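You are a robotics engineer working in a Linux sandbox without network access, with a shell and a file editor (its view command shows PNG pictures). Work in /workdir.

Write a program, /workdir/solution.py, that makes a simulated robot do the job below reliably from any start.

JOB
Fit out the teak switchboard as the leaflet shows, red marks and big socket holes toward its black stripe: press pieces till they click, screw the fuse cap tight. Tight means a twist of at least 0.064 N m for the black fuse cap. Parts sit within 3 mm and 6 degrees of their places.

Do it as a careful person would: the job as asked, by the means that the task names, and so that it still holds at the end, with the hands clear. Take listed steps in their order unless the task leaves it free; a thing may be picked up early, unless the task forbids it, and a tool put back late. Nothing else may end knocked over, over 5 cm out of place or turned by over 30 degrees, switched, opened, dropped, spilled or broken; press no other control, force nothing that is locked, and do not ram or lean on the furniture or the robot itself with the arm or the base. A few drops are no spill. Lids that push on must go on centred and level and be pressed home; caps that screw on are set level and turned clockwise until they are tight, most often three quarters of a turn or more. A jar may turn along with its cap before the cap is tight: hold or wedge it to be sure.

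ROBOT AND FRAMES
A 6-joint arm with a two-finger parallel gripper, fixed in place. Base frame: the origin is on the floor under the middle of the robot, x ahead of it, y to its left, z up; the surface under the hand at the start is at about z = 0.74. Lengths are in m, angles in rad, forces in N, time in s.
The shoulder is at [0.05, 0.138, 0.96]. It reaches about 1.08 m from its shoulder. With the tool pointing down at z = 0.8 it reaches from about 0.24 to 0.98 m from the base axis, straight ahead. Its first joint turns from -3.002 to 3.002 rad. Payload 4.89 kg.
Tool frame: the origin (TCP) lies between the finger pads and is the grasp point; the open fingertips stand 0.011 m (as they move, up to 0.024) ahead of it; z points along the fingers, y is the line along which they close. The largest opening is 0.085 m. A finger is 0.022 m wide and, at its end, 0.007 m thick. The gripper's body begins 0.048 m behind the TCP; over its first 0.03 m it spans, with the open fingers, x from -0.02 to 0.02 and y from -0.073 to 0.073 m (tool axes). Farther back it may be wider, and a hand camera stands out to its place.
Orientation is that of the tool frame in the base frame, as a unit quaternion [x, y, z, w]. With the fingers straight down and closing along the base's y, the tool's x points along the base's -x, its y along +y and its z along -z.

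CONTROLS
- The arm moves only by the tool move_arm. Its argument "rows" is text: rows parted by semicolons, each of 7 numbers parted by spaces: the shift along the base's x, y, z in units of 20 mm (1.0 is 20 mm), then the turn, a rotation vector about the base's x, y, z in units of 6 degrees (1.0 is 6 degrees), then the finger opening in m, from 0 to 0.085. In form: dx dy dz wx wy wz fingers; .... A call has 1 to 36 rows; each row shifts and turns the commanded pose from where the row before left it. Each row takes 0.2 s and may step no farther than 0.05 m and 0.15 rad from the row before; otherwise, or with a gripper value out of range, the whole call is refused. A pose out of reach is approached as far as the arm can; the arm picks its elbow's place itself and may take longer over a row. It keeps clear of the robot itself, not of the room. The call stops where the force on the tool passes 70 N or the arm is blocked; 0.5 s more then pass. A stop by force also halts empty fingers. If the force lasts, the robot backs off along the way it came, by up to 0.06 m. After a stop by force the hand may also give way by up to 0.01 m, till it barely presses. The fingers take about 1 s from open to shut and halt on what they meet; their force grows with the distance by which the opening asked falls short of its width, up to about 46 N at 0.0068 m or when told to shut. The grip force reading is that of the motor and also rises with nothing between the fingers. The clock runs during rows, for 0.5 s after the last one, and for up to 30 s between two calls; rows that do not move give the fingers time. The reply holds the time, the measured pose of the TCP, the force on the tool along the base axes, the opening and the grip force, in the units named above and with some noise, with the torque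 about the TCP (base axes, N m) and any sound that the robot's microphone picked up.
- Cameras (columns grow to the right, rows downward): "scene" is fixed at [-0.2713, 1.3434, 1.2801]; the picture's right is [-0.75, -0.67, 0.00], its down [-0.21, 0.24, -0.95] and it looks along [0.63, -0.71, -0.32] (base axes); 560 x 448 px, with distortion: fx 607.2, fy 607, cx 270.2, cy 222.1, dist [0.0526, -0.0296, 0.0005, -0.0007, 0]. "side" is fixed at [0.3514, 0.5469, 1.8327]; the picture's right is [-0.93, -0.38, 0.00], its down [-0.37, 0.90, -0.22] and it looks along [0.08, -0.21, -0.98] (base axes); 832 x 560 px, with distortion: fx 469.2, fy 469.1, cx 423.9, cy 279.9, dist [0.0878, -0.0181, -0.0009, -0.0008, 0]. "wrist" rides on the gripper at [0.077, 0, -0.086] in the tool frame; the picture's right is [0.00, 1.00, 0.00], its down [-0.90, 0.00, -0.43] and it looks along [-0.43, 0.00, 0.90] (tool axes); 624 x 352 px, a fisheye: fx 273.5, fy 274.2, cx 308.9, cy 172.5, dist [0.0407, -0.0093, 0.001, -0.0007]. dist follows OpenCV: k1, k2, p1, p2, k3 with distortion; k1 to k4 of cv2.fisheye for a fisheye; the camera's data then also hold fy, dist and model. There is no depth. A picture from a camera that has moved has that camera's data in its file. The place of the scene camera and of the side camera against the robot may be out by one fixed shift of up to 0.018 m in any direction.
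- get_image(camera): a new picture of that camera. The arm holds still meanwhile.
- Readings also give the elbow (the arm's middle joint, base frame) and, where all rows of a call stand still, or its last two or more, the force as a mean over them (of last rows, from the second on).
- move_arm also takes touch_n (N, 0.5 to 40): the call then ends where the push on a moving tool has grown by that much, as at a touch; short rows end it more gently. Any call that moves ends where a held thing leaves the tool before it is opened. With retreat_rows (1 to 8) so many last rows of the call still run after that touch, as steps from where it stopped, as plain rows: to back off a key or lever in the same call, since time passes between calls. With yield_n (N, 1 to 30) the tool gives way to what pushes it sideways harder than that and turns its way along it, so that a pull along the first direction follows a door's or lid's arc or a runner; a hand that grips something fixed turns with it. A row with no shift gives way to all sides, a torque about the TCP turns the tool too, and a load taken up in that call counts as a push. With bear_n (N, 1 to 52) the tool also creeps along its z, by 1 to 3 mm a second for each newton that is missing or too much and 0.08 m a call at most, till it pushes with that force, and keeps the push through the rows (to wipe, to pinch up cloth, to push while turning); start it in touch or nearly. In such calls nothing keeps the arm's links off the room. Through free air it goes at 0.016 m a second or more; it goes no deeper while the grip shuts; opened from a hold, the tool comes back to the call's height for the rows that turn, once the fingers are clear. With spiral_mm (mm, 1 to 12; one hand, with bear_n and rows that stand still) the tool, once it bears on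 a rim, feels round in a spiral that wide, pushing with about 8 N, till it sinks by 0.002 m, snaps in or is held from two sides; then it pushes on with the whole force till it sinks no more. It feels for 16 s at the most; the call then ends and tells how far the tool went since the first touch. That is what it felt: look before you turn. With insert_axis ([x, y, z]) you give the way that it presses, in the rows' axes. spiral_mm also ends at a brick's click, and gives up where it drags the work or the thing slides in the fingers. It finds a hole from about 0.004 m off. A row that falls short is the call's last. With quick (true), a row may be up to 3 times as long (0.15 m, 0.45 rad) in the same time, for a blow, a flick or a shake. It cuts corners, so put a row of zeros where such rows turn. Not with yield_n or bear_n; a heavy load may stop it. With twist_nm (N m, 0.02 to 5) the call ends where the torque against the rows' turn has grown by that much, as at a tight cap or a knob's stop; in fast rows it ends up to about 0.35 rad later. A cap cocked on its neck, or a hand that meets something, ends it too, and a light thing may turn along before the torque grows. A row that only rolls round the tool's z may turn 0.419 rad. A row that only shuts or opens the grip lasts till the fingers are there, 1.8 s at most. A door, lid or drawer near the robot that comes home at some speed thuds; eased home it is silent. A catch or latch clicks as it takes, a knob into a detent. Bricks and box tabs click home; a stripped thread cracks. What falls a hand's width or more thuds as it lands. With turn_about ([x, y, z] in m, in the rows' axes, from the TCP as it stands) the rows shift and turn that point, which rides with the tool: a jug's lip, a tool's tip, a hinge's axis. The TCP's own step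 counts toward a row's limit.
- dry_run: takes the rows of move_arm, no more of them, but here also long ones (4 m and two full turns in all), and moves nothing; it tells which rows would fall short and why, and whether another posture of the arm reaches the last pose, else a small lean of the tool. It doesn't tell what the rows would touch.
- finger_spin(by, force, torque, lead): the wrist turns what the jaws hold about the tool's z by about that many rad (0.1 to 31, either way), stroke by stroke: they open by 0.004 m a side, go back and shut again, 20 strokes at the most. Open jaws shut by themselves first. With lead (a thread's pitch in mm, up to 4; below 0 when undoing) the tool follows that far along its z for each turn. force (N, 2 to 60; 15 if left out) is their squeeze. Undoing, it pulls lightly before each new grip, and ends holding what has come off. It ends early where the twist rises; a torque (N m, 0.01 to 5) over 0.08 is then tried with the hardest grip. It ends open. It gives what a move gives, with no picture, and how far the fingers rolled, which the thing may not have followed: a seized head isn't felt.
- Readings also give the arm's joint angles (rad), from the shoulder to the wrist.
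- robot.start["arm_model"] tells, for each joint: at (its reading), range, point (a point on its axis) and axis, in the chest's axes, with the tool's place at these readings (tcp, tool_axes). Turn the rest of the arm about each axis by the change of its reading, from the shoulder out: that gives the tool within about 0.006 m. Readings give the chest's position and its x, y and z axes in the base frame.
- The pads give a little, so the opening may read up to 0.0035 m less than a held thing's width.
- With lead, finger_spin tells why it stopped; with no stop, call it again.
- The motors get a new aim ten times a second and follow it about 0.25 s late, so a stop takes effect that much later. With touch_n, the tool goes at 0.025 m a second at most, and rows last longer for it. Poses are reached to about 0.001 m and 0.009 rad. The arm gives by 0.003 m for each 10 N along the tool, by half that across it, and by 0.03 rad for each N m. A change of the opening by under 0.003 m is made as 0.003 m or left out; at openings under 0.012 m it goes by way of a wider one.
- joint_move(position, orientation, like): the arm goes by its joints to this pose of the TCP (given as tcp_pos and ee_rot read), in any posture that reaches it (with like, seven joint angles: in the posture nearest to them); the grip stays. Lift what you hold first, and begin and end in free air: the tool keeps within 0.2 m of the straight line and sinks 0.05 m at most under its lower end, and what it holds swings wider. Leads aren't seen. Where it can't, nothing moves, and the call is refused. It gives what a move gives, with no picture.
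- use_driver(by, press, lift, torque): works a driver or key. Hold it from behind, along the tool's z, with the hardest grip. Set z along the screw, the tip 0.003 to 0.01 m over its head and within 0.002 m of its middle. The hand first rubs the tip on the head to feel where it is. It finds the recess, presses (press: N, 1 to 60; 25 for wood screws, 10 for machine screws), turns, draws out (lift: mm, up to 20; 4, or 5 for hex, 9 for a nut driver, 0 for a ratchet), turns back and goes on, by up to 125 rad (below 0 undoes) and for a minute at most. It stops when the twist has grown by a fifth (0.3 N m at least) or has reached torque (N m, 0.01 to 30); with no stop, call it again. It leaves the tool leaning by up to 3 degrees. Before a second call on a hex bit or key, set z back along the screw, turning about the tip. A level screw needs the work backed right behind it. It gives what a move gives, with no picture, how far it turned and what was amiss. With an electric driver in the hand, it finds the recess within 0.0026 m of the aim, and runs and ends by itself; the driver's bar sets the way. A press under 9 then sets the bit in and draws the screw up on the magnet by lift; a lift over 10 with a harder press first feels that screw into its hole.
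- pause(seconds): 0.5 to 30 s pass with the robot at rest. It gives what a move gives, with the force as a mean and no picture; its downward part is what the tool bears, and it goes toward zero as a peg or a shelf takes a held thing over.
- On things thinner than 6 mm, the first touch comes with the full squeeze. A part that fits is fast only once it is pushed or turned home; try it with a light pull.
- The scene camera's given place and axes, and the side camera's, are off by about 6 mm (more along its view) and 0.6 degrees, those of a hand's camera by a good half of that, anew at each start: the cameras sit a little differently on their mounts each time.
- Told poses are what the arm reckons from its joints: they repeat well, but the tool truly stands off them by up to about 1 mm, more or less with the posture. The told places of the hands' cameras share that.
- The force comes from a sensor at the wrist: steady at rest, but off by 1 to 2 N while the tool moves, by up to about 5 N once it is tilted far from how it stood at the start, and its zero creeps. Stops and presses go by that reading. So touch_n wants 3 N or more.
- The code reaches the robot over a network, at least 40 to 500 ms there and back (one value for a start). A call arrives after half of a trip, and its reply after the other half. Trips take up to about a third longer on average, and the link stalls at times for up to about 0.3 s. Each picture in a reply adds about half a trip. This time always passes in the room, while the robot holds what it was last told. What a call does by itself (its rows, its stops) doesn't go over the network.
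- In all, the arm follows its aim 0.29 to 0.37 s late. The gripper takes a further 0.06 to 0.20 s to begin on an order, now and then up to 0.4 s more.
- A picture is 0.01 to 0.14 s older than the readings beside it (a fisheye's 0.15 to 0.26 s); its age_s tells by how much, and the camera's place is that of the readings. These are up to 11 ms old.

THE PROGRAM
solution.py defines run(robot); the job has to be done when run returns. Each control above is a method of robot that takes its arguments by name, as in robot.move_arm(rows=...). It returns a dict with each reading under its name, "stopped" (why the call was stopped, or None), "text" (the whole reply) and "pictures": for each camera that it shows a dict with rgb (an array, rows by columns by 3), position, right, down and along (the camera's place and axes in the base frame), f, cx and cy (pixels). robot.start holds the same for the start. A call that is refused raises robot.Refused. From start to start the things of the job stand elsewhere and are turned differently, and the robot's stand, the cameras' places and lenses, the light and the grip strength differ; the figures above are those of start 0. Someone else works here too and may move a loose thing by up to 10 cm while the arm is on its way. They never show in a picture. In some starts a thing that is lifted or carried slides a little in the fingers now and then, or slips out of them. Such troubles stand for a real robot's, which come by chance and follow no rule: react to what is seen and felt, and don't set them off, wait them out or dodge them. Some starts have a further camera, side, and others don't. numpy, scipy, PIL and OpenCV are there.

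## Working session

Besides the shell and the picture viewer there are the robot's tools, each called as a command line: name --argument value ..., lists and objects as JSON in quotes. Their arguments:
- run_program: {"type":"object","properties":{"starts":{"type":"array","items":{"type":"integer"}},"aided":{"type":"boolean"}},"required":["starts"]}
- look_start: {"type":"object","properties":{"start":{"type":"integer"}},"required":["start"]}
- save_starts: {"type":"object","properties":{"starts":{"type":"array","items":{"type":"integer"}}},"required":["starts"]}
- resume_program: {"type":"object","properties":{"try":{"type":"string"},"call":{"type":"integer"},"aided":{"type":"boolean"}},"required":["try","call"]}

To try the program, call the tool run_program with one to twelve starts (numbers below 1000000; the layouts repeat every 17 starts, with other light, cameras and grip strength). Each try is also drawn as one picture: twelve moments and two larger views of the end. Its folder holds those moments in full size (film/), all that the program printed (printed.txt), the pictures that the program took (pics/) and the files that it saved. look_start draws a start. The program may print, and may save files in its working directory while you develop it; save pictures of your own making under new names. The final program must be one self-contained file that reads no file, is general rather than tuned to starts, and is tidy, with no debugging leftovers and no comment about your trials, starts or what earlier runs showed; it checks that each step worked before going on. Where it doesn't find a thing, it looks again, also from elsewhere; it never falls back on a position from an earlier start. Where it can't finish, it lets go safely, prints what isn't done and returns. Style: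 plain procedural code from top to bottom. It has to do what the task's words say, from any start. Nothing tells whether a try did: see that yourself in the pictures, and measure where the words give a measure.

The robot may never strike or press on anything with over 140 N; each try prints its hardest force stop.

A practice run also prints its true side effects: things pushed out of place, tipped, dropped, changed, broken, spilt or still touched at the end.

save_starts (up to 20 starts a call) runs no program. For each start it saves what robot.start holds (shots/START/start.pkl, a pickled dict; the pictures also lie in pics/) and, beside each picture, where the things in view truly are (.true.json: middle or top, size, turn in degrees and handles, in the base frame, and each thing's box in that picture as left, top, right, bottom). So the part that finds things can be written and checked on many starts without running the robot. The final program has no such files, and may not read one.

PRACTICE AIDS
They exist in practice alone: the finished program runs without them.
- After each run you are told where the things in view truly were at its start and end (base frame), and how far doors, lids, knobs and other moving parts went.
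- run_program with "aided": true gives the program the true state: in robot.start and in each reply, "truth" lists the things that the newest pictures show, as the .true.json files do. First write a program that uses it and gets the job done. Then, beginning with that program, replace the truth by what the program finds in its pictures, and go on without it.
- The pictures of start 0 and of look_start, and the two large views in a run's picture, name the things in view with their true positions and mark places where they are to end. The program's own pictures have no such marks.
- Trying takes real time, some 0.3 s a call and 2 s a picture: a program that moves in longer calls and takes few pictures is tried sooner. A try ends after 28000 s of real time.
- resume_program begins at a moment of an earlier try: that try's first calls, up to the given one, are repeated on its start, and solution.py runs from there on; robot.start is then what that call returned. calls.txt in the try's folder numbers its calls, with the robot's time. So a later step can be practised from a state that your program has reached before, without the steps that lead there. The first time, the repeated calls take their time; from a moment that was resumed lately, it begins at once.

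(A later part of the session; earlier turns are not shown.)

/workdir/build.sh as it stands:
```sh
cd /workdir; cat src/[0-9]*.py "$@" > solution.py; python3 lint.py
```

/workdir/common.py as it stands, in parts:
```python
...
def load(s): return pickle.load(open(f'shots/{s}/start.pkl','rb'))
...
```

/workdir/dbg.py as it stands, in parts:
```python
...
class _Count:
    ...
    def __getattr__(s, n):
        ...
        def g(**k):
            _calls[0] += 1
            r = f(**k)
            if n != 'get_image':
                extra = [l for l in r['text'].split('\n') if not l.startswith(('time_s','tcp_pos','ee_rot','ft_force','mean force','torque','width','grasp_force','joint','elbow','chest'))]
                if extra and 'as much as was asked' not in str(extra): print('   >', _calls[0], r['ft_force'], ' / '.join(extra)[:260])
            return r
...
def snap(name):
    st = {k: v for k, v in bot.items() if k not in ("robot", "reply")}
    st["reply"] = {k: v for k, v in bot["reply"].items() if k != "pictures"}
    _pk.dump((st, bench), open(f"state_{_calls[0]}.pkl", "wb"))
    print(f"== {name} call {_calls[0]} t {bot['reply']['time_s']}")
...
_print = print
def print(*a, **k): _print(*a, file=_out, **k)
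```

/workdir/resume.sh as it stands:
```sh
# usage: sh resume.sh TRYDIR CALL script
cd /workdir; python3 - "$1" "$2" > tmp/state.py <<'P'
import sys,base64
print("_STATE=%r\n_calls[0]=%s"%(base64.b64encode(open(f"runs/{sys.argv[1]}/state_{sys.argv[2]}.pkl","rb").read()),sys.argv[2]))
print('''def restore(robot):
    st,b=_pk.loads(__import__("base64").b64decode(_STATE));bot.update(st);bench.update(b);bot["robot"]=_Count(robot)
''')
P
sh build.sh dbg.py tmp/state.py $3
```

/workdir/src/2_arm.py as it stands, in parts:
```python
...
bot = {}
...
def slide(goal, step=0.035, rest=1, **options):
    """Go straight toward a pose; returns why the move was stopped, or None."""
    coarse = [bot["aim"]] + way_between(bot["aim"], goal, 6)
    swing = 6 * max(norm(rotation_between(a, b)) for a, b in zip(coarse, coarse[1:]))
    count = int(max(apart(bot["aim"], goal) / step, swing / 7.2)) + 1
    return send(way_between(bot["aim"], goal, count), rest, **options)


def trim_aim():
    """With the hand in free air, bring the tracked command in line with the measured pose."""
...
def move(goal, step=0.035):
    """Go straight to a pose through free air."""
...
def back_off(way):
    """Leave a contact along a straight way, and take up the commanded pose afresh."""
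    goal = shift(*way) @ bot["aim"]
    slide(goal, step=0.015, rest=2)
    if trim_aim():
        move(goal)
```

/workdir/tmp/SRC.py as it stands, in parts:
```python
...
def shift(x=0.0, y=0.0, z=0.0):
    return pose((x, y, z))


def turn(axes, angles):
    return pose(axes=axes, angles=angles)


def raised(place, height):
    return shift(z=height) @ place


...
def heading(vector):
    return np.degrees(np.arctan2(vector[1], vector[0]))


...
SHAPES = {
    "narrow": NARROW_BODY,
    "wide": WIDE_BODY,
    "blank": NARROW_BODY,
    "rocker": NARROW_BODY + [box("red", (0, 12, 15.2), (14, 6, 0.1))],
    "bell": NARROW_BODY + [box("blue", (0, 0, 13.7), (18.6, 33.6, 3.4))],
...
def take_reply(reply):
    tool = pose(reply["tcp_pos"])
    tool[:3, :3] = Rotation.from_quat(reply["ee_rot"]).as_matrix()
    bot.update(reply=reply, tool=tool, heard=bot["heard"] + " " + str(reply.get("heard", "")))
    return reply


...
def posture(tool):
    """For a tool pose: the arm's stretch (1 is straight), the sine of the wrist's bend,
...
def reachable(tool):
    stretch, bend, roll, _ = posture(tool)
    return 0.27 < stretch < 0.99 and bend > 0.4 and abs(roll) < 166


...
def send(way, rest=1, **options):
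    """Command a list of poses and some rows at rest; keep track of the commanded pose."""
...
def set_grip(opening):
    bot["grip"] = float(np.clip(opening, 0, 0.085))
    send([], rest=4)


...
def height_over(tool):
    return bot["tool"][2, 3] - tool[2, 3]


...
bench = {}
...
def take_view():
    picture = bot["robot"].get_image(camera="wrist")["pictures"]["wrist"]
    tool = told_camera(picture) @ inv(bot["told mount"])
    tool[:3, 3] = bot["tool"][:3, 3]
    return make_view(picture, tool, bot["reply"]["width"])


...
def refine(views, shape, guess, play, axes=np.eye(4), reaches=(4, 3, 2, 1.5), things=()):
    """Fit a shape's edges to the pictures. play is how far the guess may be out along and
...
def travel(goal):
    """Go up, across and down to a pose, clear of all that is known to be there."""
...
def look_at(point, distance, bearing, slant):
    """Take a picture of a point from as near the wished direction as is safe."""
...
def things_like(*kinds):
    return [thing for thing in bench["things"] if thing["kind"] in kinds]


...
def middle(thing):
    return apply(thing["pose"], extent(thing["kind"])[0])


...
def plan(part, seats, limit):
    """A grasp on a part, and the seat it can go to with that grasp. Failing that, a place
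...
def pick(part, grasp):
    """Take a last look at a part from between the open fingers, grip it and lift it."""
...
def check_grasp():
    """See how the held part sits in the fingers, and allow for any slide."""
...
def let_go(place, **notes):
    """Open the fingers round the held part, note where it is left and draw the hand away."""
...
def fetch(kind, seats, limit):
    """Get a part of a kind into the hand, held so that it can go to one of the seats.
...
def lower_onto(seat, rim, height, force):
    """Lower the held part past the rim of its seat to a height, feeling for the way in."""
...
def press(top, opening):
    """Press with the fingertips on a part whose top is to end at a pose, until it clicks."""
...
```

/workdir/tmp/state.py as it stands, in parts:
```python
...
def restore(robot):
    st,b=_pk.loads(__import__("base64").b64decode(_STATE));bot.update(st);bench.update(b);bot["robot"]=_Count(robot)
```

View /workdir/tmp/leaflet.png

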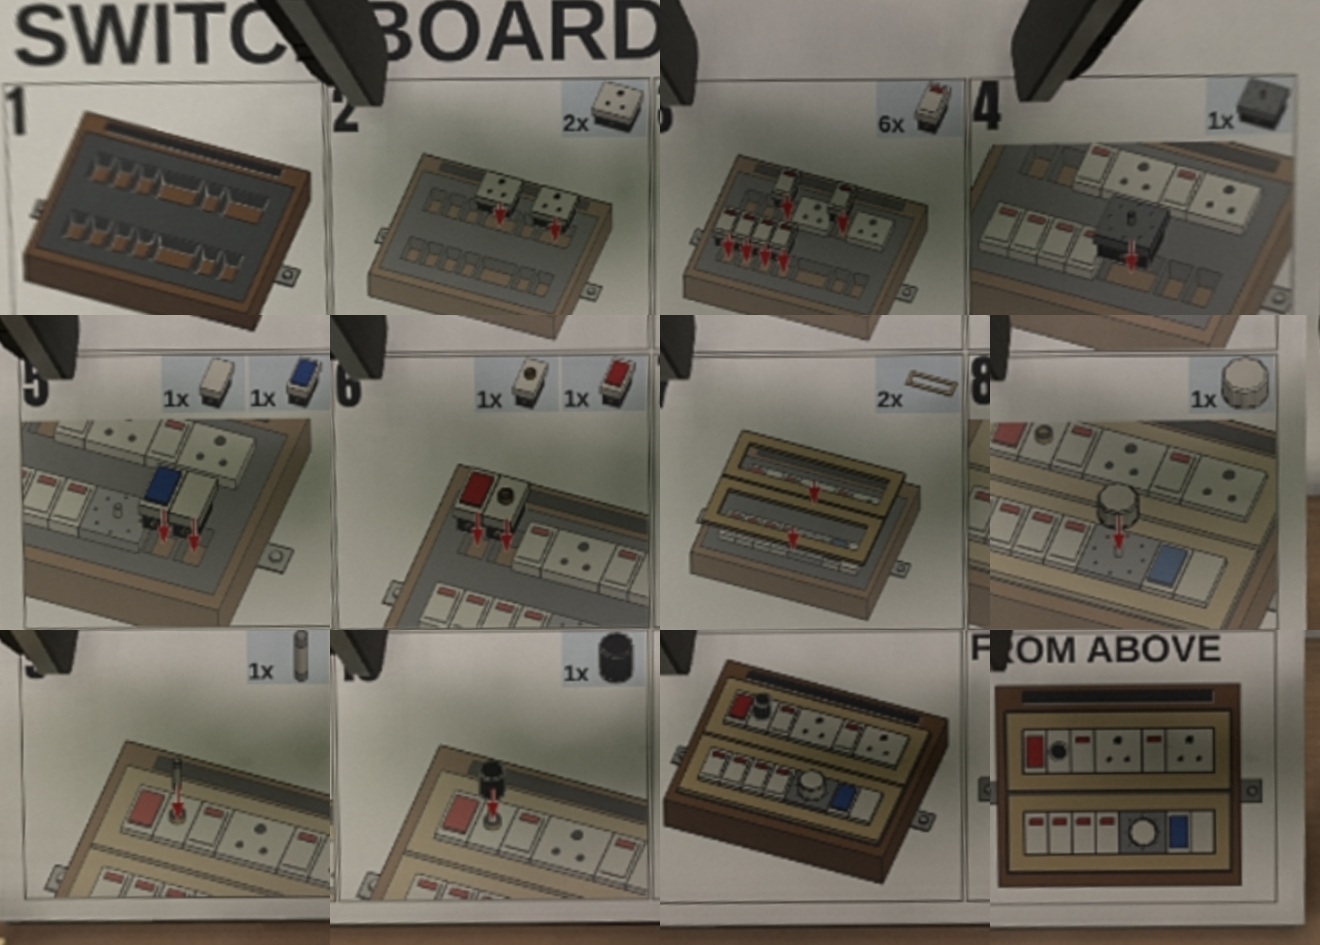

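```bash
cd /workdir && cat runs/015_start3/printed.txt | cut -c1-300 | head -30; ls shots/3 shots/3/pics; python3 - <<'P'
import json,glob
for s in (3,0,1,2,4,5):
    f=sorted(glob.glob(f'shots/{s}/pics/*scene*.true.json'))[0]
    d=json.load(open(f))
    L=d if isinstance(d,list) else d.get('things',d)
    for t in L:
        if 'frame' in str(t.get('name','')): print(s,t)
P
```

```text
shots/3:
pics
start.pkl

shots/3/pics:
000_scene.json
000_scene.png
000_scene.true.json
000_side.json
000_side.png
000_side.true.json
000_wrist.json
000_wrist.png
000_wrist.true.json
3 {'name': 'beige cover frame', 'centre': [0.787, 0.619, 0.752], 'size': [0.234, 0.082, 0.007], 'yaw': -93.0, 'tilt': 12, 'foot_top_z': [0.74, 0.764], 'box': [27, 265, 162, 319]}
3 {'name': 'beige cover frame', 'centre': [0.652, 0.626, 0.757], 'size': [0.234, 0.082, 0.007], 'yaw': -92.0, 'tilt': 0, 'foot_top_z': [0.754, 0.761], 'box': [41, 290, 192, 367]}
0 {'name': 'beige cover frame', 'centre': [0.705, 0.705, 0.757], 'size': [0.234, 0.082, 0.007], 'yaw': -90.0, 'tilt': 0, 'foot_top_z': [0.754, 0.761], 'box': [60, 266, 181, 317]}
0 {'name': 'beige cover frame', 'centre': [0.591, 0.726, 0.757], 'size': [0.234, 0.082, 0.007], 'yaw': -89.0, 'tilt': 0, 'foot_top_z': [0.754, 0.761], 'box': [84, 283, 210, 341]}
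1 {'name': 'beige cover frame', 'centre': [0.855, 0.678, 0.757], 'size': [0.234, 0.082, 0.007], 'yaw': -90.0, 'tilt': 0, 'foot_top_z': [0.754, 0.761], 'box': [34, 261, 165, 373]}
1 {'name': 'beige cover frame', 'centre': [0.705, 0.673, 0.757], 'size': [0.234, 0.082, 0.007], 'yaw': -96.0, 'tilt': 0, 'foot_top_z': [0.754, 0.761], 'box': [123, 275, 250, 396]}
2 {'name': 'beige cover frame', 'centre': [0.856, 0.635, 0.757], 'size': [0.234, 0.082, 0.007], 'yaw': -93.0, 'tilt': 0, 'foot_top_z': [0.754, 0.761], 'box': [218, 167, 280, 195]}
2 {'name': 'beige cover frame', 'centre': [0.712, 0.667, 0.757], 'size': [0.234, 0.082, 0.007], 'yaw': -89.0, 'tilt': 0, 'foot_top_z': [0.754, 0.761], 'box': [165, 173, 234, 207]}
4 {'name': 'beige cover frame', 'centre': [0.714, -0.354, 0.757], 'size': [0.234, 0.082, 0.007], 'yaw': -135.0, 'tilt': 0, 'foot_top_z': [0.754, 0.761], 'box': [233, 165, 303, 197]}
4 {'name': 'beige cover frame', 'centre': [0.629, -0.269, 0.757], 'size': [0.234, 0.082, 0.007], 'yaw': -135.0, 'tilt': 0, 'foot_top_z': [0.754, 0.761], 'box': [192, 171, 260, 207]}
5 {'name': 'beige cover frame', 'centre': [0.751, 0.62, 0.757], 'size': [0.234, 0.082, 0.007], 'yaw': -93.0, 'tilt': 0, 'foot_top_z': [0.754, 0.761], 'box': [-8, 281, 151, 359]}
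5 {'name': 'beige cover frame', 'centre': [0.629, 0.626, 0.757], 'size': [0.234, 0.082, 0.007], 'yaw': -86.0, 'tilt': 0, 'foot_top_z': [0.754, 0.761], 'box': [54, 295, 203, 386]}
```

View /workdir/runs/015_start3/film.png

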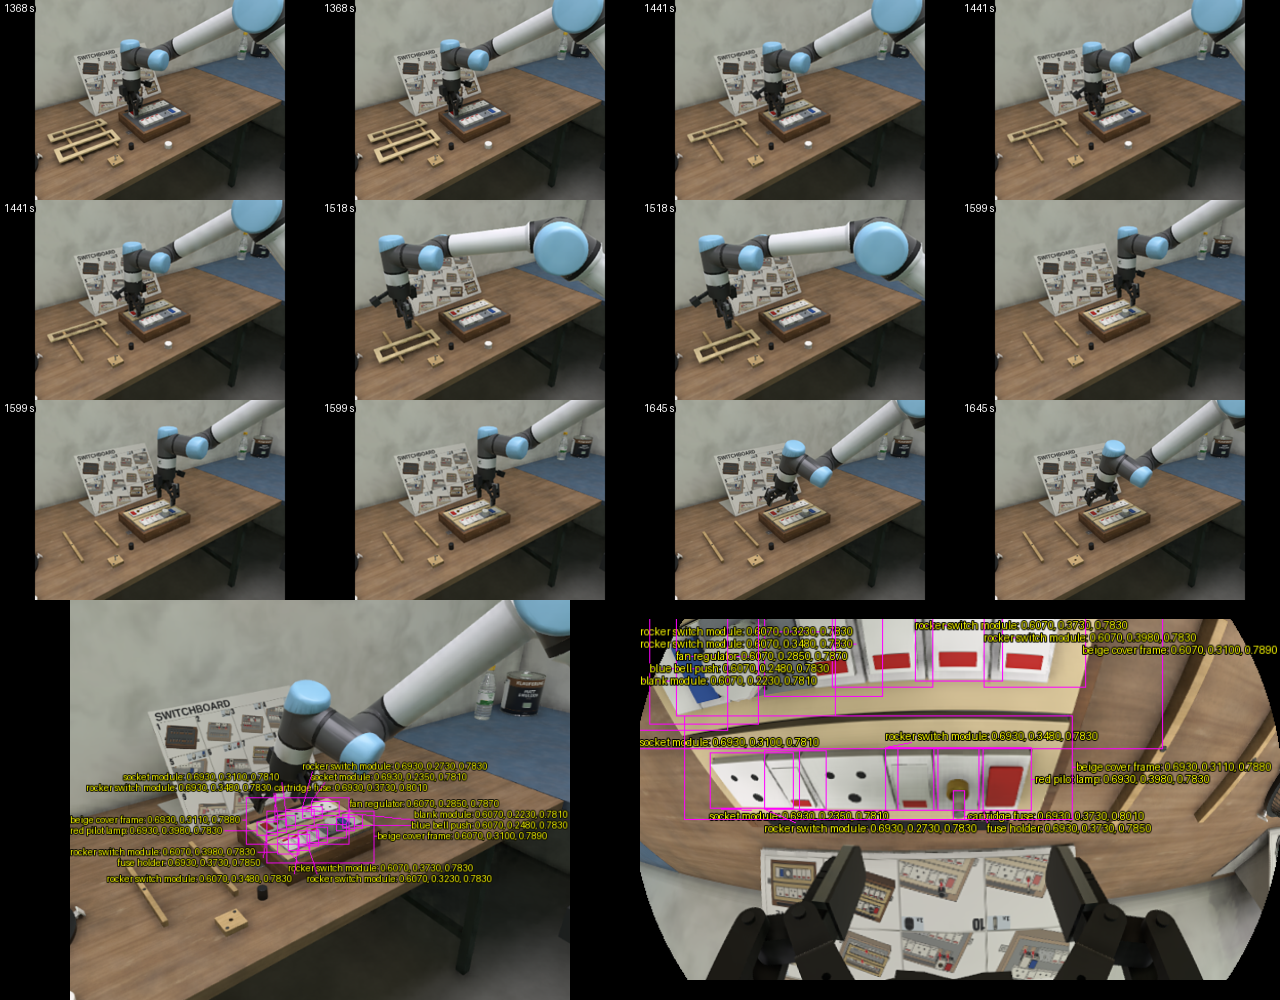

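```bash
cd /workdir && python3 - <<'P'
import re
s=open('dbg.py').read()
s=s.replace("'joint','elbow','chest'))]","'joint','elbow','chest')) and 'stops so far' not in l]")
open('dbg.py','w').write(s)
s=open('src/2_arm.py').read()
s=s.replace('''    goal = shift(*way) @ bot["aim"]
    slide(goal, step=0.015, rest=2)
    if trim_aim():
        move(goal)''','''    goal = shift(*way) @ bot["aim"]
    for _ in range(3):
        if not slide(goal, step=0.015, rest=2):
            break
    if trim_aim():
        move(goal)''')
open('src/2_arm.py','w').write(s)
P
cat > e5.py <<'P'
def probe(seat,name):
    travel(raised(seat,.035)@bot['held']['grasp']);check_grasp()
    for dx in (0,-.0008,.0008):
        tool=seat@bot['held']['grasp'];tool=shift(*(dx*bench['board'][:3,0]))@tool
        move(raised(tool,.015));slide(raised(tool,.004),step=.003,touch_n=6)
        slide(raised(tool,-.003),step=.0005,touch_n=4)
        d=inv(bench['board'])[:3,:3]@(bot['tool']-seat@bot['held']['grasp'])[:3,3]*1e3
        _print(name,dx,d,bot['reply']['ft_force'],bot['reply']['torque'],bot['heard'].split())
        if 'snap' in bot['heard']: return True
        back_off((0,0,.015))
    back_off((0,0,.02))
def run(robot):
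    restore(robot);B=bench['board']
    seat=B@shift(0,.043);bot['heard']=''
    seat,h=fetch('frame',[seat,seat@turn('Z',180)],.009)
    o=shift(*(-.086*B[:3,1]))
    for name,s in (('A same',seat),('B same',o@seat),('B flip',o@seat@turn('Z',180)),('A flip',seat@turn('Z',180))):
        if probe(s,name): break
P
sh resume.sh 013_start3 802 e5.py
```

```text
unused: ['connect', 'find_board', 'calibrate', 'feel_board', 'find_leaflet', 'fit_module', 'recover', 'snap'] 1342 lines
```

resume_program --try "013_start3" --call 802

```text
start 3: the program crashed; ended at 1468 s after 59 calls; force stops 0; side effects: none; picture: runs/016_start3/film.png
truly, at the start (base frame, m): cartridge fuse middle [0.52, 0.58, 0.756], turned -90.0 degrees; socket module middle [0.721, -0.213, 0.756], turned 36.0 degrees; socket module middle [0.616, -0.017, 0.756], turned 150.0 degrees; rocker switch module middle [0.816, 0.059, 0.752], turned 7.0 degrees; rocker switch module middle [0.783, -0.007, 0.752], turned -104.0 degrees; rocker switch module middle [0.448, 0.308, 0.752], turned 24.0 degrees; rocker switch module middle [0.474, 0.143, 0.752], turned -171.0 degrees; rocker switch module middle [0.482, -0.081, 0.752], turned -130.0 degrees; rocker switch module middle [0.697, -0.084, 0.752], turned -7.0 degrees; fan regulator middle [0.523, -0.196, 0.761], turned -119.0 degrees; blue bell push middle [0.593, 0.13, 0.752], turned 149.0 degrees; blank module middle [0.629, -0.139, 0.752], turned 57.0 degrees; red pilot lamp middle [0.81, 0.24, 0.752], turned -82.0 degrees; fuse holder middle [0.671, 0.112, 0.752], turned -27.0 degrees; beige cover frame middle [0.787, 0.619, 0.752], turned -93.0 degrees; beige cover frame middle [0.652, 0.626, 0.757], turned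 -92.0 degrees
truly, at the end (base frame, m): cartridge fuse middle [0.52, 0.58, 0.756], turned -90.0 degrees; socket module middle [0.693, 0.235, 0.781], turned -90.0 degrees; socket module middle [0.693, 0.31, 0.781], turned -90.0 degrees; rocker switch module middle [0.693, 0.348, 0.783], turned -90.0 degrees; rocker switch module middle [0.607, 0.373, 0.783], turned -90.0 degrees; rocker switch module middle [0.607, 0.323, 0.783], turned -90.0 degrees; rocker switch module middle [0.693, 0.273, 0.783], turned -90.0 degrees; rocker switch module middle [0.607, 0.398, 0.783], turned -90.0 degrees; rocker switch module middle [0.607, 0.348, 0.783], turned -90.0 degrees; fan regulator middle [0.607, 0.285, 0.787], turned 90.0 degrees; blue bell push middle [0.607, 0.248, 0.783], turned -90.0 degrees; blank module middle [0.607, 0.223, 0.781], turned 90.0 degrees; red pilot lamp middle [0.693, 0.398, 0.783], turned -90.0 degrees; fuse holder middle [0.693, 0.373, 0.785], turned 90.0 degrees; beige cover frame middle [0.787, 0.619, 0.752], turned -93.0 degrees; beige cover frame middle [0.607, 0.318, 0.795], turned 90.0 degrees
A same 0 [ 0.7  -0.31 -0.4 ] [-0.5, 0.7, 1.6] [-0.19, -0.04, -0.05] []
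A same -0.0008 [-0.2   0.09 -0.4 ] [-1.0, -0.1, 1.7] [0.02, -0.01, -0.03] []
A same 0.0008 [ 0.9  -0.21 -0.4 ] [-1.3, -0.3, 0.3] [0.03, -0.15, -0.04] []
B same 0 [0.15 0.09 0.79] [-1.0, -0.4, 1.3] [0.02, -0.06, -0.03] []
B same -0.0008 [-0.35 -0.01  1.09] [-1.4, -0.7, 1.1] [-0.06, -0.08, -0.04] []
B same 0.0008 [0.45 0.19 0.79] [-1.2, 0.2, 1.2] [0.0, -0.1, -0.03] []
B flip 0 [ 0.27 -0.22  6.22] [-0.7, 0.5, 1.8] [-0.21, -0.07, -0.04] []
B flip -0.0008 [-0.43  0.08  5.92] [-0.5, -0.2, 1.5] [-0.11, -0.05, -0.01] []
Traceback (most recent call last):
  File "solution.py", line 1342, in run
    if probe(s,name): break
       ~~~~~^^^^^^^^
  File "solution.py", line 1334, in probe
    back_off((0,0,.015))
    ~~~~~~~~^^^^^^^^^^^^
  File "solution.py", line 371, in back_off
    if not slide(goal, step=0.015, rest=2):
           ~~~~~^^^^^^^^^^^^^^^^^^^^^^^^^^
  File "solution.py", line 314, in slide
    return send(way_between(bot["aim"], goal, count), rest, **options)
  File "solution.py", line 295, in send
    check_hold()
    ~~~~~~~~~~^^
  File "solution.py", line 306, in check_hold
    raise RuntimeError(f"the {held['kind']} slipped out of the fingers")
RuntimeError: the frame slipped out of the fingers
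```

```bash
cd /workdir && cut -c1-260 runs/016_start3/log.txt | head -40; ls runs/016_start3/pics; tail -22 runs/016_start3/calls.txt | cut -c1-150; python3 - <<'P'
import cv2,glob,numpy as np
F=sorted(glob.glob('runs/016_start3/pics/*wrist.png'))[-4:]
I=[cv2.imread(f) for f in F]
cv2.imwrite('tmp/a.png',np.vstack([np.hstack(I[:2]),np.hstack(I[2:])]))
P
```

```text
seen ('frame', 0.81)
plan 0 0.0818 0.002
pre 0.74 [ 0.01 -0.39  0.19]
shut 0.0821 56.8 [-0.7, 0.1, 0.5] None
hand 0.79 [ 0.11 -0.17 -0.05]
hand 0.9 [ 0.02 -0.18 -0.01]
hand 0.86 [ 5.18 -0.24 -2.46]
   > 861 [-0.6, -0.3, 0.8] stopped in row 4: the held thing left the tool; the commanded pose is now the measured one
868_wrist.json
868_wrist.png
871_wrist.json
871_wrist.png
874_wrist.json
874_wrist.png
881_wrist.json
881_wrist.png
898_wrist.json
898_wrist.png
916_wrist.json
916_wrist.png
840 1433.3 s move_arm
841 1434.4 s move_arm
842 1436.1 s move_arm
843 1438.3 s move_arm
844 1439.8 s move_arm
845 1440.8 s move_arm
846 1442.5 s move_arm
847 1445.4 s move_arm
848 1446.9 s move_arm
849 1448.4 s move_arm
850 1449.7 s move_arm
851 1455.7 s move_arm
852 1457.0 s move_arm
853 1457.1 s get_image
854 1458.2 s move_arm
855 1459.9 s move_arm
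856 1461.2 s move_arm
857 1462.7 s move_arm
858 1463.8 s move_arm
859 1465.4 s move_arm
860 1467.1 s move_arm
861 1468.3 s move_arm
```

View /workdir/tmp/a.png

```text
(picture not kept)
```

```bash
cd /workdir
cat > e5.py <<'P'
def probe(seat,name):
    travel(raised(seat,.035)@bot['held']['grasp'])
    tool=seat@bot['held']['grasp']
    move(raised(tool,.015));slide(raised(tool,.004),step=.003,touch_n=6)
    slide(raised(tool,-.003),step=.0005,touch_n=4)
    d=inv(bench['board'])[:3,:3]@(bot['tool']-seat@bot['held']['grasp'])[:3,3]*1e3
    _print(name,d,bot['reply']['ft_force'],bot['reply']['torque'],bot['heard'].split())
    back_off((0,0,.035))
    return d[2]>.4
def run(robot):
    restore(robot);B=bench['board']
    A=B@shift(0,.043);Bs=B@shift(0,-.043);F=turn('Z',180);bot['heard']=''
    seat,h=fetch('frame',[A],.009)
    r=[probe(s,n) for n,s in (('A flip',A@F),('B flip',Bs@F),('A same',A),('B same',Bs))]
    tool=Bs@bot['held']['grasp'];slide(raised(tool,.003),step=.003,touch_n=6);let_go(Bs,seated=True)
    press(Bs@shift(0,0,.0068),.058);_print(bot['heard'].split());bot['heard']=''
    seat,h=fetch('frame',[A],.009)
    travel(raised(seat,.035)@bot['held']['grasp']);tool=seat@bot['held']['grasp']
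    slide(raised(tool,h),step=.003,touch_n=6);let_go(A,seated=True)
    _print(press(A@shift(0,0,.0068),.058),bot['heard'].split())
P
sh resume.sh 013_start3 802 e5.py
```

```text
unused: ['connect', 'find_board', 'calibrate', 'feel_board', 'find_leaflet', 'fit_module', 'recover', 'snap'] 1344 lines
```

resume_program --try "013_start3" --call 802

```text
start 3: the program ran to its end; ended at 1513 s after 79 calls; force stops 0; side effects: none; picture: runs/017_start3/film.png
truly, at the start (base frame, m): cartridge fuse middle [0.52, 0.58, 0.756], turned -90.0 degrees; socket module middle [0.721, -0.213, 0.756], turned 36.0 degrees; socket module middle [0.616, -0.017, 0.756], turned 150.0 degrees; rocker switch module middle [0.816, 0.059, 0.752], turned 7.0 degrees; rocker switch module middle [0.783, -0.007, 0.752], turned -104.0 degrees; rocker switch module middle [0.448, 0.308, 0.752], turned 24.0 degrees; rocker switch module middle [0.474, 0.143, 0.752], turned -171.0 degrees; rocker switch module middle [0.482, -0.081, 0.752], turned -130.0 degrees; rocker switch module middle [0.697, -0.084, 0.752], turned -7.0 degrees; fan regulator middle [0.523, -0.196, 0.761], turned -119.0 degrees; blue bell push middle [0.593, 0.13, 0.752], turned 149.0 degrees; blank module middle [0.629, -0.139, 0.752], turned 57.0 degrees; red pilot lamp middle [0.81, 0.24, 0.752], turned -82.0 degrees; fuse holder middle [0.671, 0.112, 0.752], turned -27.0 degrees; beige cover frame middle [0.787, 0.619, 0.752], turned -93.0 degrees; beige cover frame middle [0.652, 0.626, 0.757], turned -92.0 degrees
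truly, at the end (base frame, m): cartridge fuse middle [0.52, 0.58, 0.756], turned -90.0 degrees; socket module middle [0.693, 0.235, 0.781], turned -90.0 degrees; socket module middle [0.693, 0.31, 0.781], turned -90.0 degrees; rocker switch module middle [0.693, 0.348, 0.783], turned -90.0 degrees; rocker switch module middle [0.607, 0.373, 0.783], turned -90.0 degrees; rocker switch module middle [0.607, 0.323, 0.783], turned -90.0 degrees; rocker switch module middle [0.693, 0.273, 0.783], turned -90.0 degrees; rocker switch module middle [0.607, 0.398, 0.783], turned -90.0 degrees; rocker switch module middle [0.607, 0.348, 0.783], turned -90.0 degrees; fan regulator middle [0.607, 0.285, 0.787], turned 90.0 degrees; blue bell push middle [0.607, 0.248, 0.783], turned -90.0 degrees; blank module middle [0.607, 0.223, 0.781], turned 90.0 degrees; red pilot lamp middle [0.693, 0.398, 0.783], turned -90.0 degrees; fuse holder middle [0.693, 0.373, 0.785], turned 90.0 degrees; beige cover frame middle [0.693, 0.31, 0.789], turned 90.0 degrees; beige cover frame middle [0.607, 0.31, 0.789], turned 90.0 degrees
A flip [ 0.11 -0.01 -0.05] [-1.4, -0.2, 3.3] [-0.07, 0.04, -0.06] []
B flip [-0.33  0.09  1.25] [-1.4, 0.0, 1.3] [-0.05, -0.14, -0.03] []
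A same [ 0.21  0.29 -0.15] [-1.4, -0.9, 2.1] [-0.11, -0.09, -0.08] []
B same [0.37 0.19 1.05] [-1.3, -0.9, 0.6] [0.05, -0.11, -0.04] []
['snap']
-0.0001508899178435108 ['snap']
```

```bash
cd /workdir
cat > e6.py <<'P'
def fuse_and_cap():
    B=bench['board']
    blk=things_like('block')[0];c=middle(blk)+(0,0,.015)
    V=[look_at(c,.16,heading(c),40),look_at(c,.16,heading(c)+80,40)]
    P,s=refine(V,SHAPES['fuse'],blk['pose'],(2,2,.1,3,3,.1),things=[blk])
    f={'kind':'fuse','pose':P};bench['things'].append(f)
    seat=B@shift(-.0625,.043,0)
    g,seat,h=plan(f,[seat@turn('Z',a) for a in range(0,360,45)],.009);pick(f,g)
    lower_onto(seat,.0188,.002,6)
    let_go(seat,seated=True)
    seat=B@shift(-.0625,.043,.012);bot['heard']=''
    seats=[seat@turn('Z',a) for a in range(0,360,15)]
    seat,h=fetch('cap',seats,.009)
    g=bot['held']['grasp']
    seat=min((s for s in seats if reachable(s@g)),key=lambda s:posture(s@g)[2])
    travel(raised(seat,.04)@g);check_grasp();tool=seat@bot['held']['grasp']
    move(raised(tool,.025));slide(raised(tool,-.002),step=.0015,touch_n=4)
    _print('set',(bot['tool']-tool)[:3,3]*1e3,bot['reply']['ft_force'],posture(bot['tool'])[2],bot['heard'].split());take_view()
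    snap('capset')
    return tool
P
cat > e7.py <<'P'
def run(robot):
    restore(robot)
    tool=fuse_and_cap();tot=0
    for stroke in range(4):
        for i in range(200):
            if posture(bot['aim'])[2]>150 or 'crack' in bot['heard']: break
            a=7
            send([bot['aim']@turn('Z',a)],rest=2,bear_n=3);tot+=a
            bot['aim'][2,3]=bot['tool'][2,3]
            r=bot['reply'];print('T',tot,round(height_over(tool)*1e3,1),r['ft_force'],r['torque'],r.get('heard'))
            if abs(r['torque'][2])>.8: bot['heard']+=' crack?'
        if 'crack' in bot['heard']: break
        held=bot['held'];bot['held']=None;set_grip(.032)
        move(bot['aim']@turn('Z',-150));move(bot['aim']@turn('Z',-150));set_grip(.008)
    _print(tot,bot['heard'].split())
P
sh resume.sh 013_start3 802 "e6.py e7.py"
```

```text
unused: ['connect', 'find_board', 'calibrate', 'feel_board', 'find_leaflet', 'fit_module', 'recover'] 1359 lines
```

resume_program --try "013_start3" --call 802

```text
start 3: the program ran to its end; ended at 1719 s after 233 calls; force stops 0; side effects: sb fuse cap is still touched; picture: runs/018_start3/film.png
truly, at the start (base frame, m): cartridge fuse middle [0.52, 0.58, 0.756], turned -90.0 degrees; socket module middle [0.721, -0.213, 0.756], turned 36.0 degrees; socket module middle [0.616, -0.017, 0.756], turned 150.0 degrees; rocker switch module middle [0.816, 0.059, 0.752], turned 7.0 degrees; rocker switch module middle [0.783, -0.007, 0.752], turned -104.0 degrees; rocker switch module middle [0.448, 0.308, 0.752], turned 24.0 degrees; rocker switch module middle [0.474, 0.143, 0.752], turned -171.0 degrees; rocker switch module middle [0.482, -0.081, 0.752], turned -130.0 degrees; rocker switch module middle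 [0.697, -0.084, 0.752], turned -7.0 degrees; fan regulator middle [0.523, -0.196, 0.761], turned -119.0 degrees; blue bell push middle [0.593, 0.13, 0.752], turned 149.0 degrees; blank module middle [0.629, -0.139, 0.752], turned 57.0 degrees; red pilot lamp middle [0.81, 0.24, 0.752], turned -82.0 degrees; fuse holder middle [0.671, 0.112, 0.752], turned -27.0 degrees; beige cover frame middle [0.787, 0.619, 0.752], turned -93.0 degrees; beige cover frame middle [0.652, 0.626, 0.757], turned -92.0 degrees
truly, at the end (base frame, m): cartridge fuse middle [0.693, 0.373, 0.801], turned -180.0 degrees; socket module middle [0.693, 0.235, 0.781], turned -90.0 degrees; socket module middle [0.693, 0.31, 0.781], turned -90.0 degrees; rocker switch module middle [0.693, 0.348, 0.783], turned -90.0 degrees; rocker switch module middle [0.607, 0.373, 0.783], turned -90.0 degrees; rocker switch module middle [0.607, 0.323, 0.783], turned -90.0 degrees; rocker switch module middle [0.693, 0.273, 0.783], turned -90.0 degrees; rocker switch module middle [0.607, 0.398, 0.783], turned -90.0 degrees; rocker switch module middle [0.607, 0.348, 0.783], turned -90.0 degrees; fan regulator middle [0.607, 0.285, 0.787], turned 90.0 degrees; blue bell push middle [0.607, 0.248, 0.783], turned -90.0 degrees; blank module middle [0.607, 0.223, 0.781], turned 90.0 degrees; red pilot lamp middle [0.693, 0.398, 0.783], turned -90.0 degrees; fuse holder middle [0.693, 0.373, 0.785], turned 89.0 degrees; beige cover frame middle [0.787, 0.619, 0.752], turned -93.0 degrees; beige cover frame middle [0.652, 0.626, 0.757], turned -92.0 degrees
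set [-0.24 -0.11  2.51] [-0.5, -0.5, 1.1] -160.16137621231465 []
1211 []
```

```bash
cd /workdir && grep -v "^T" runs/018_start3/log.txt | cut -c1-200 | head -20; grep "^T" runs/018_start3/log.txt | python3 -c "
import sys,re
R=[[float(x) for x in re.findall(r'-?[\d.]+',l)] for l in sys.stdin]
for i in range(0,len(R),12): print(int(R[i][0]),R[i][1],R[i][2:5],[r[7] for r in R[i:i+12]])
"; grep "^T" runs/018_start3/log.txt | grep -v None | head -3
```

```text
pre 0.93 [ 0.5  -0.35 -0.21]
shut 0.0065 55.2 [-0.6, -0.3, 1.3] None
hand 0.52 [ 0.13 -0.23 -0.06]
down [-0.43 -0.01  1.98] [-0.8, 0.1, 1.2]
push [-0.43 -0.01  1.98] [-0.8, 0.1, 1.2]
seen ('cap', 0.85)
plan 0 0.0197 0.002
pre 0.85 [-0.1  -0.5   0.01]
shut 0.0196 57.0 [-0.8, -0.4, 0.9] None
hand 0.62 [-0.31 -0.18  0.14]
== capset call 846 t 1441.3
7 2.5 [-0.7, -0.4, 3.9] [-0.03, -0.03, -0.03, -0.02, -0.03, -0.02, -0.02, -0.03, -0.01, -0.03, -0.03, -0.02]
91 2.2 [-0.1, 0.1, 1.0] [-0.03, -0.01, -0.04, -0.01, -0.02, -0.04, -0.01, -0.03, -0.03, -0.03, -0.02, -0.02]
175 1.9 [-1.0, -0.2, 4.0] [-0.02, -0.02, -0.03, -0.04, -0.02, -0.01, -0.02, -0.03, -0.02, -0.04, -0.02, -0.03]
259 1.7 [-0.3, 0.1, 1.6] [-0.03, -0.02, -0.05, -0.03, -0.02, -0.01, -0.04, -0.02, -0.01, -0.04, -0.03, -0.04]
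343 0.7 [-0.9, -0.2, 3.4] [-0.04, -0.03, -0.02, -0.03, -0.03, -0.05, -0.03, -0.05, -0.03, -0.03, -0.03, -0.04]
427 0.5 [-1.1, -0.1, 3.0] [-0.03, -0.03, -0.03, -0.03, -0.03, -0.04, -0.03, -0.03, -0.03, -0.04, -0.02, -0.03]
511 0.3 [-1.3, 0.2, 3.6] [-0.02, -0.03, -0.02, -0.03, -0.02, -0.02, -0.05, -0.05, -0.03, -0.03, -0.03, -0.03]
595 0.0 [-0.5, -0.5, 1.6] [-0.03, -0.04, -0.03, -0.04, -0.03, -0.03, -0.04, -0.04, -0.03, -0.04, -0.04, -0.02]
679 -0.4 [-1.1, 0.0, 3.1] [-0.03, -0.03, -0.02, -0.03, -0.02, -0.03, -0.04, -0.04, -0.04, -0.05, -0.04, -0.04]
763 -0.7 [-3.5, 0.9, 3.3] [-0.04, -0.03, -0.03, -0.02, -0.02, -0.02, -0.03, -0.04, -0.03, -0.03, -0.02, -0.03]
847 -0.9 [-1.8, 0.4, 3.5] [-0.03, -0.02, -0.04, -0.04, -0.03, -0.03, -0.04, -0.03, -0.04, -0.03, -0.03, -0.04]
931 -2.0 [-1.2, -0.8, 3.4] [-0.04, -0.03, -0.03, -0.05, -0.04, -0.05, -0.04, -0.03, -0.03, -0.04, -0.03, -0.03]
1015 -2.3 [-0.8, 0.1, 3.3] [-0.04, -0.03, -0.04, -0.04, -0.05, -0.03, 0.0, 0.03, 0.05, 0.38, 0.38, 0.27]
1099 -2.4 [-0.7, -0.6, 3.6] [0.13, 0.3, 0.43, 0.29, 0.16, 0.21, 0.43, 0.34, 0.21, 0.14, 0.39, 0.38]
1183 -3.7 [0.0, 0.2, 3.0] [0.26, 0.12, 0.32, 0.39, 0.3]
```

```bash
cd /workdir
cat > e7.py <<'P'
def run(robot):
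    restore(robot)
    tool=fuse_and_cap();bot['held']=None
    for i in range(3):
        t=bot['reply']['time_s']
        r=take_reply(bot['robot'].finger_spin(by=25,force=15,torque=.12,lead=1.0))
        _print(r['time_s']-t,r['stopped'],'|',r['text'][-420:],list(r.keys()),(bot['tool']-tool)[:3,3]*1e3,posture(bot['tool'])[2],r['width'])
        if 'twist' in r['text']: break
    bot['aim']=bot['tool'].copy();bot['grip']=r['width'];take_view()
    if posture(bot['aim'])[2]>100: move(bot['aim']@turn('Z',-90))
    set_grip(.008);T=[bot['reply']['torque'][2]]
    for i in range(25):
        send([bot['aim']@turn('Z',1.02)],rest=1);T.append(bot['reply']['torque'][2])
        if T[-1]-T[0]>.25: break
    _print(T,bot['heard'].split());set_grip(.035);back_off((0,0,.05))
P
sh resume.sh 013_start3 802 "e6.py e7.py"
```

```text
unused: ['connect', 'find_board', 'calibrate', 'feel_board', 'find_leaflet', 'fit_module', 'recover'] 1359 lines
```

resume_program --try "013_start3" --call 802

```text
start 3: the program ran to its end; ended at 1536 s after 63 calls; force stops 0; side effects: none; picture: runs/019_start3/film.png
truly, at the start (base frame, m): cartridge fuse middle [0.52, 0.58, 0.756], turned -90.0 degrees; socket module middle [0.721, -0.213, 0.756], turned 36.0 degrees; socket module middle [0.616, -0.017, 0.756], turned 150.0 degrees; rocker switch module middle [0.816, 0.059, 0.752], turned 7.0 degrees; rocker switch module middle [0.783, -0.007, 0.752], turned -104.0 degrees; rocker switch module middle [0.448, 0.308, 0.752], turned 24.0 degrees; rocker switch module middle [0.474, 0.143, 0.752], turned -171.0 degrees; rocker switch module middle [0.482, -0.081, 0.752], turned -130.0 degrees; rocker switch module middle [0.697, -0.084, 0.752], turned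 -7.0 degrees; fan regulator middle [0.523, -0.196, 0.761], turned -119.0 degrees; blue bell push middle [0.593, 0.13, 0.752], turned 149.0 degrees; blank module middle [0.629, -0.139, 0.752], turned 57.0 degrees; red pilot lamp middle [0.81, 0.24, 0.752], turned -82.0 degrees; fuse holder middle [0.671, 0.112, 0.752], turned -27.0 degrees; beige cover frame middle [0.787, 0.619, 0.752], turned -93.0 degrees; beige cover frame middle [0.652, 0.626, 0.757], turned -92.0 degrees
truly, at the end (base frame, m): cartridge fuse middle [0.693, 0.373, 0.801], turned 180.0 degrees; socket module middle [0.693, 0.235, 0.781], turned -90.0 degrees; socket module middle [0.693, 0.31, 0.781], turned -90.0 degrees; rocker switch module middle [0.693, 0.348, 0.783], turned -90.0 degrees; rocker switch module middle [0.607, 0.373, 0.783], turned -90.0 degrees; rocker switch module middle [0.607, 0.323, 0.783], turned -90.0 degrees; rocker switch module middle [0.693, 0.273, 0.783], turned -90.0 degrees; rocker switch module middle [0.607, 0.398, 0.783], turned -90.0 degrees; rocker switch module middle [0.607, 0.348, 0.783], turned -90.0 degrees; fan regulator middle [0.607, 0.285, 0.787], turned 90.0 degrees; blue bell push middle [0.607, 0.248, 0.783], turned -90.0 degrees; blank module middle [0.607, 0.223, 0.781], turned 90.0 degrees; red pilot lamp middle [0.693, 0.398, 0.783], turned -90.0 degrees; fuse holder middle [0.693, 0.373, 0.785], turned 89.0 degrees; beige cover frame middle [0.787, 0.619, 0.752], turned -93.0 degrees; beige cover frame middle [0.652, 0.626, 0.757], turned -92.0 degrees
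set [-0.05 -0.01  2.97] [-0.9, -0.9, 0.9] -159.78117840077562 []
73.0 the twist at the wrist rose to the torque asked for | mean force: [-1.12, 0.11, 0.43]
torque: [-0.06, -0.17, -0.05]
width: 0.0295
grasp_force: 0.0
joint angles: [0.346, 0.735, 0.0, 1.381, 2.124, 1.564, -0.473]
elbow: [0.3262, 0.1029, 1.275]
chest position: [0.0001, 0.0, 0.9599]
chest axes: [[1.0, 0.0, 0.0], [0.0, 1.0, 0.0], [0.0, 0.0, 1.0]]
stops so far: 1, the hardest at 70 N
fingers rolled: 18.902
strokes: 8
stopped: the twist at the wrist rose to the torque asked for ['stopped', 'text', 'time_s', 'tcp_pos', 'ee_rot', 'ft_force', 'mean force', 'torque', 'width', 'grasp_force', 'joint angles', 'elbow', 'chest position', 'chest axes', 'stops so far', 'fingers rolled', 'strokes', 'pictures'] [-0.05 -0.21  1.37] -27.08778453521435 0.0295
[-0.05, 0.06, 0.07, 0.05, 0.05, 0.11, 0.15, 0.16, 0.12, 0.11, 0.11, 0.08, 0.13, 0.16, 0.21] []
```

```bash
cd /workdir
grep -H "left the tool\|^ERR" runs/01[0-3]_*/log.txt | cut -c1-170 | awk -F: '{c[$1]++; if(c[$1]<6) print}'; grep -h "^down\|^push\|^touch\|^press\|^spiral" runs/013_start3/log.txt | cut -c1-70 | paste - - - - | tr -s ' ' | cut -c1-230 | head -16; python3 -c "
import json;d=json.load(open('shots/3/pics/000_side.true.json'))
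for t in d:
    if any(k in t['name'] for k in ('cap','knob','fuse')): print(t)"
```

```text
runs/010_start0/log.txt:ERR the rocker did not click home time_s: 453.0
runs/010_start0/log.txt:ERR the arm does not reach its aim time_s: 534.3
runs/010_start3/log.txt:ERR stopped in row 4: the held thing left the tool; the commanded pose is now the measured one time_s: 159.5
runs/010_start3/log.txt:stopped in row 4: the held thing left the tool; the commanded pose is now the measured one
runs/013_start0/log.txt:ERR no rocker is to be had 1406.2 601 [293.86 190.23 123.52]
runs/013_start0/log.txt:ERR no rocker is to be had 2056.3 841 [294.26 190.13 124.32]
runs/013_start0/log.txt:ERR no rocker is to be had 2703.3 1081 [294.56 190.43 123.42]
runs/013_start0/log.txt:ERR no rocker is to be had 3369.9 1321 [294.36 190.43 124.12]
runs/013_start3/log.txt:ERR the rocker does not go in 249.7 150 [-23.39  42.44 100.02]
runs/013_start3/log.txt:ERR the rocker is no longer where it was 461.4 274 [  24.3  -219.17   52.62]
runs/013_start3/log.txt:ERR the rocker does not go in 580.3 341 [-52.73 -43.21  92.82]
runs/013_start3/log.txt:ERR the rocker does not go in 644.4 382 [-62.63 -43.33  95.32]
runs/013_start3/log.txt:ERR the rocker does not go in 710.0 424 [-62.63 -42.63  94.92]
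down [0.09 0.29 2.13] [0.6, 0.0, -0.1]	push [0.09 0.29 2.13] [0.6, 0.0, -0.1]	touch [-0.21 -0.31 1.46] []	press [-0.21 -0.41 -0.04] [-9.1, -2.1, 30.9] ['snap']
down [ 0.03 -0.41 1.73] [-0.4, -0.3, 0.4]	push [ 0.03 -0.41 1.73] [-0.4, -0.3, 0.4]	touch [-0.37 -0.31 1.26] []	press [-0.37 -0.71 -0.04] [-8.4, -1.2, 30.9] ['snap']
down [-0.06 -0.18 19.76] [0.1, -2.7, 0.8]	spiral [-0.36 -2.88 13.06] [1.7, -2.0, 1.6] on: [0.0001, 0.0, 0.96]	push [-0.16 -3.18 12.96] [-2.9, -1.2, 19.3]	down [ 0.74 0.12 19.86] [-0.4, -2.2, 0.4]
spiral [-0.56 -2.58 13.56] [0.2, -2.5, 1.4] on: [0.0001, 0.0, 0.96]	push [-0.36 -2.78 13.36] [-2.8, -2.0, 18.9]	down [ 0.12 -0.71 11.93] [-0.1, -0.8, -0.8]	push [ 0.02 -0.31 2.13] [-4.5, -1.0, 15.9]
touch [0.52 0.29 5.46] []	press [ 1.12 0.69 -0.04] [-6.6, -1.5, 25.0] ['snap']	down [ 0.38 0.74 12.44] [0.2, -0.3, -1.5]	push [0.08 0.64 7.14] [-2.1, -0.4, 7.7]
touch [ 0.36 -0.11 6.36] []	press [ 0.06 -0.31 0.16] [-6.7, -1.5, 24.2] ['snap']	down [-0.16 -0.02 6.04] [-0.4, -1.3, -0.8]	push [-0.36 -0.32 4.24] [-5.8, -2.0, 20.1]
touch [0.32 0.53 4.56] []	press [0.42 0.83 0.16] [-4.1, -1.2, 17.5] ['snap']	down [ 0.19 -0.02 12.84] [-0.2, -2.3, -1.0]	push [ 0.09 -0.32 5.34] [-5.5, -2.0, 20.7]
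down [ 0.19 -0.12 13.14] [-0.5, -1.2, 0.3]	push [-0.01 -0.32 5.44] [-6.0, -2.1, 19.2]	down [-0.13 0.03 12.63] [-0.3, 0.2, -0.2]	push [0.07 0.13 5.73] [-6.3, -2.0, 20.1]
down [ 0.27 0.43 13.13] [-0.9, -0.4, 1.3]	push [0.17 0.33 5.43] [-5.1, -1.6, 19.9]	down [ 0.17 0.63 10.63] [0.0, 0.9, -4.2]	push [-0.03 0.73 5.33] [-3.9, 1.2, 19.6]
down [ 0.17 0.93 11.93] [-0.1, 0.4, -1.5]	push [0.07 0.63 5.13] [-3.0, 0.3, 19.9]	down [-0.03 0.43 12.03] [-0.6, 0.2, -0.2]	push [-0.03 0.23 4.53] [-3.1, 0.4, 18.5]
touch [0.57 0.03 5.06] []	press [2.07 0.13 0.36] [-2.5, -1.7, 24.5] ['snap']	down [ 0.24 -0.32 6.24] [-0.5, -1.9, 0.2]	push [ 0.04 -0.52 3.04] [-4.7, -0.2, 20.1]
touch [-0.08 -0.27 2.86] []	press [ 0.32 0.03 -0.04] [-4.3, -1.4, 20.7] ['snap']	down [-0.12 0.08 6.14] [-0.5, -2.4, -0.7]	push [-0.02 -0.02 3.04] [-4.9, -1.9, 20.4]
touch [0.46 0.53 3.26] []	press [0.76 0.73 0.06] [-4.7, -1.6, 22.1] ['snap']	down [ 0.33 -0.07 1.63] [-1.2, -0.5, 0.6]	push [ 0.33 -0.07 1.63] [-1.2, -0.5, 0.6]
touch [0.33 0.53 1.36] []	press [0.33 0.63 0.06] [-8.7, -2.5, 33.6] ['snap']	down [ 0.17 -0.42 13.34] [-0.5, -2.2, 1.3]	push [ 0.17 -0.62 5.84] [-5.1, -0.4, 18.6]
down [ 0.07 -0.22 13.14] [0.1, -1.6, 0.5]	push [ 0.27 -1.12 5.24] [-5.1, -0.2, 19.3]	down [ 0.65 1.23 12.23] [-0.4, 0.8, 1.0]	push [0.55 0.53 4.53] [-2.6, 2.1, 18.2]
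touch [-0.15 0.03 5.76] []	press [ 0.35 -0.67 -0.24] [-4.9, -2.4, 28.8] ['snap']	down [ 0.62 0.78 11.94] [-0.3, -1.8, -2.2]	push [0.52 0.58 6.74] [-2.4, -1.5, 8.6]Traceback (most recent call last):
  File "<string>", line 4, in <module>
    if any(k in t['name'] for k in ('cap','knob','fuse')): print(t)
       ~~~^^^^^^^^^^^^^^^^^^^^^^^^^^^^^^^^^^^^^^^^^^^^^^^
  File "<string>", line 4, in <genexpr>
    if any(k in t['name'] for k in ('cap','knob','fuse')): print(t)
                ~^^^^^^^^
TypeError: string indices must be integers, not 'str'
```

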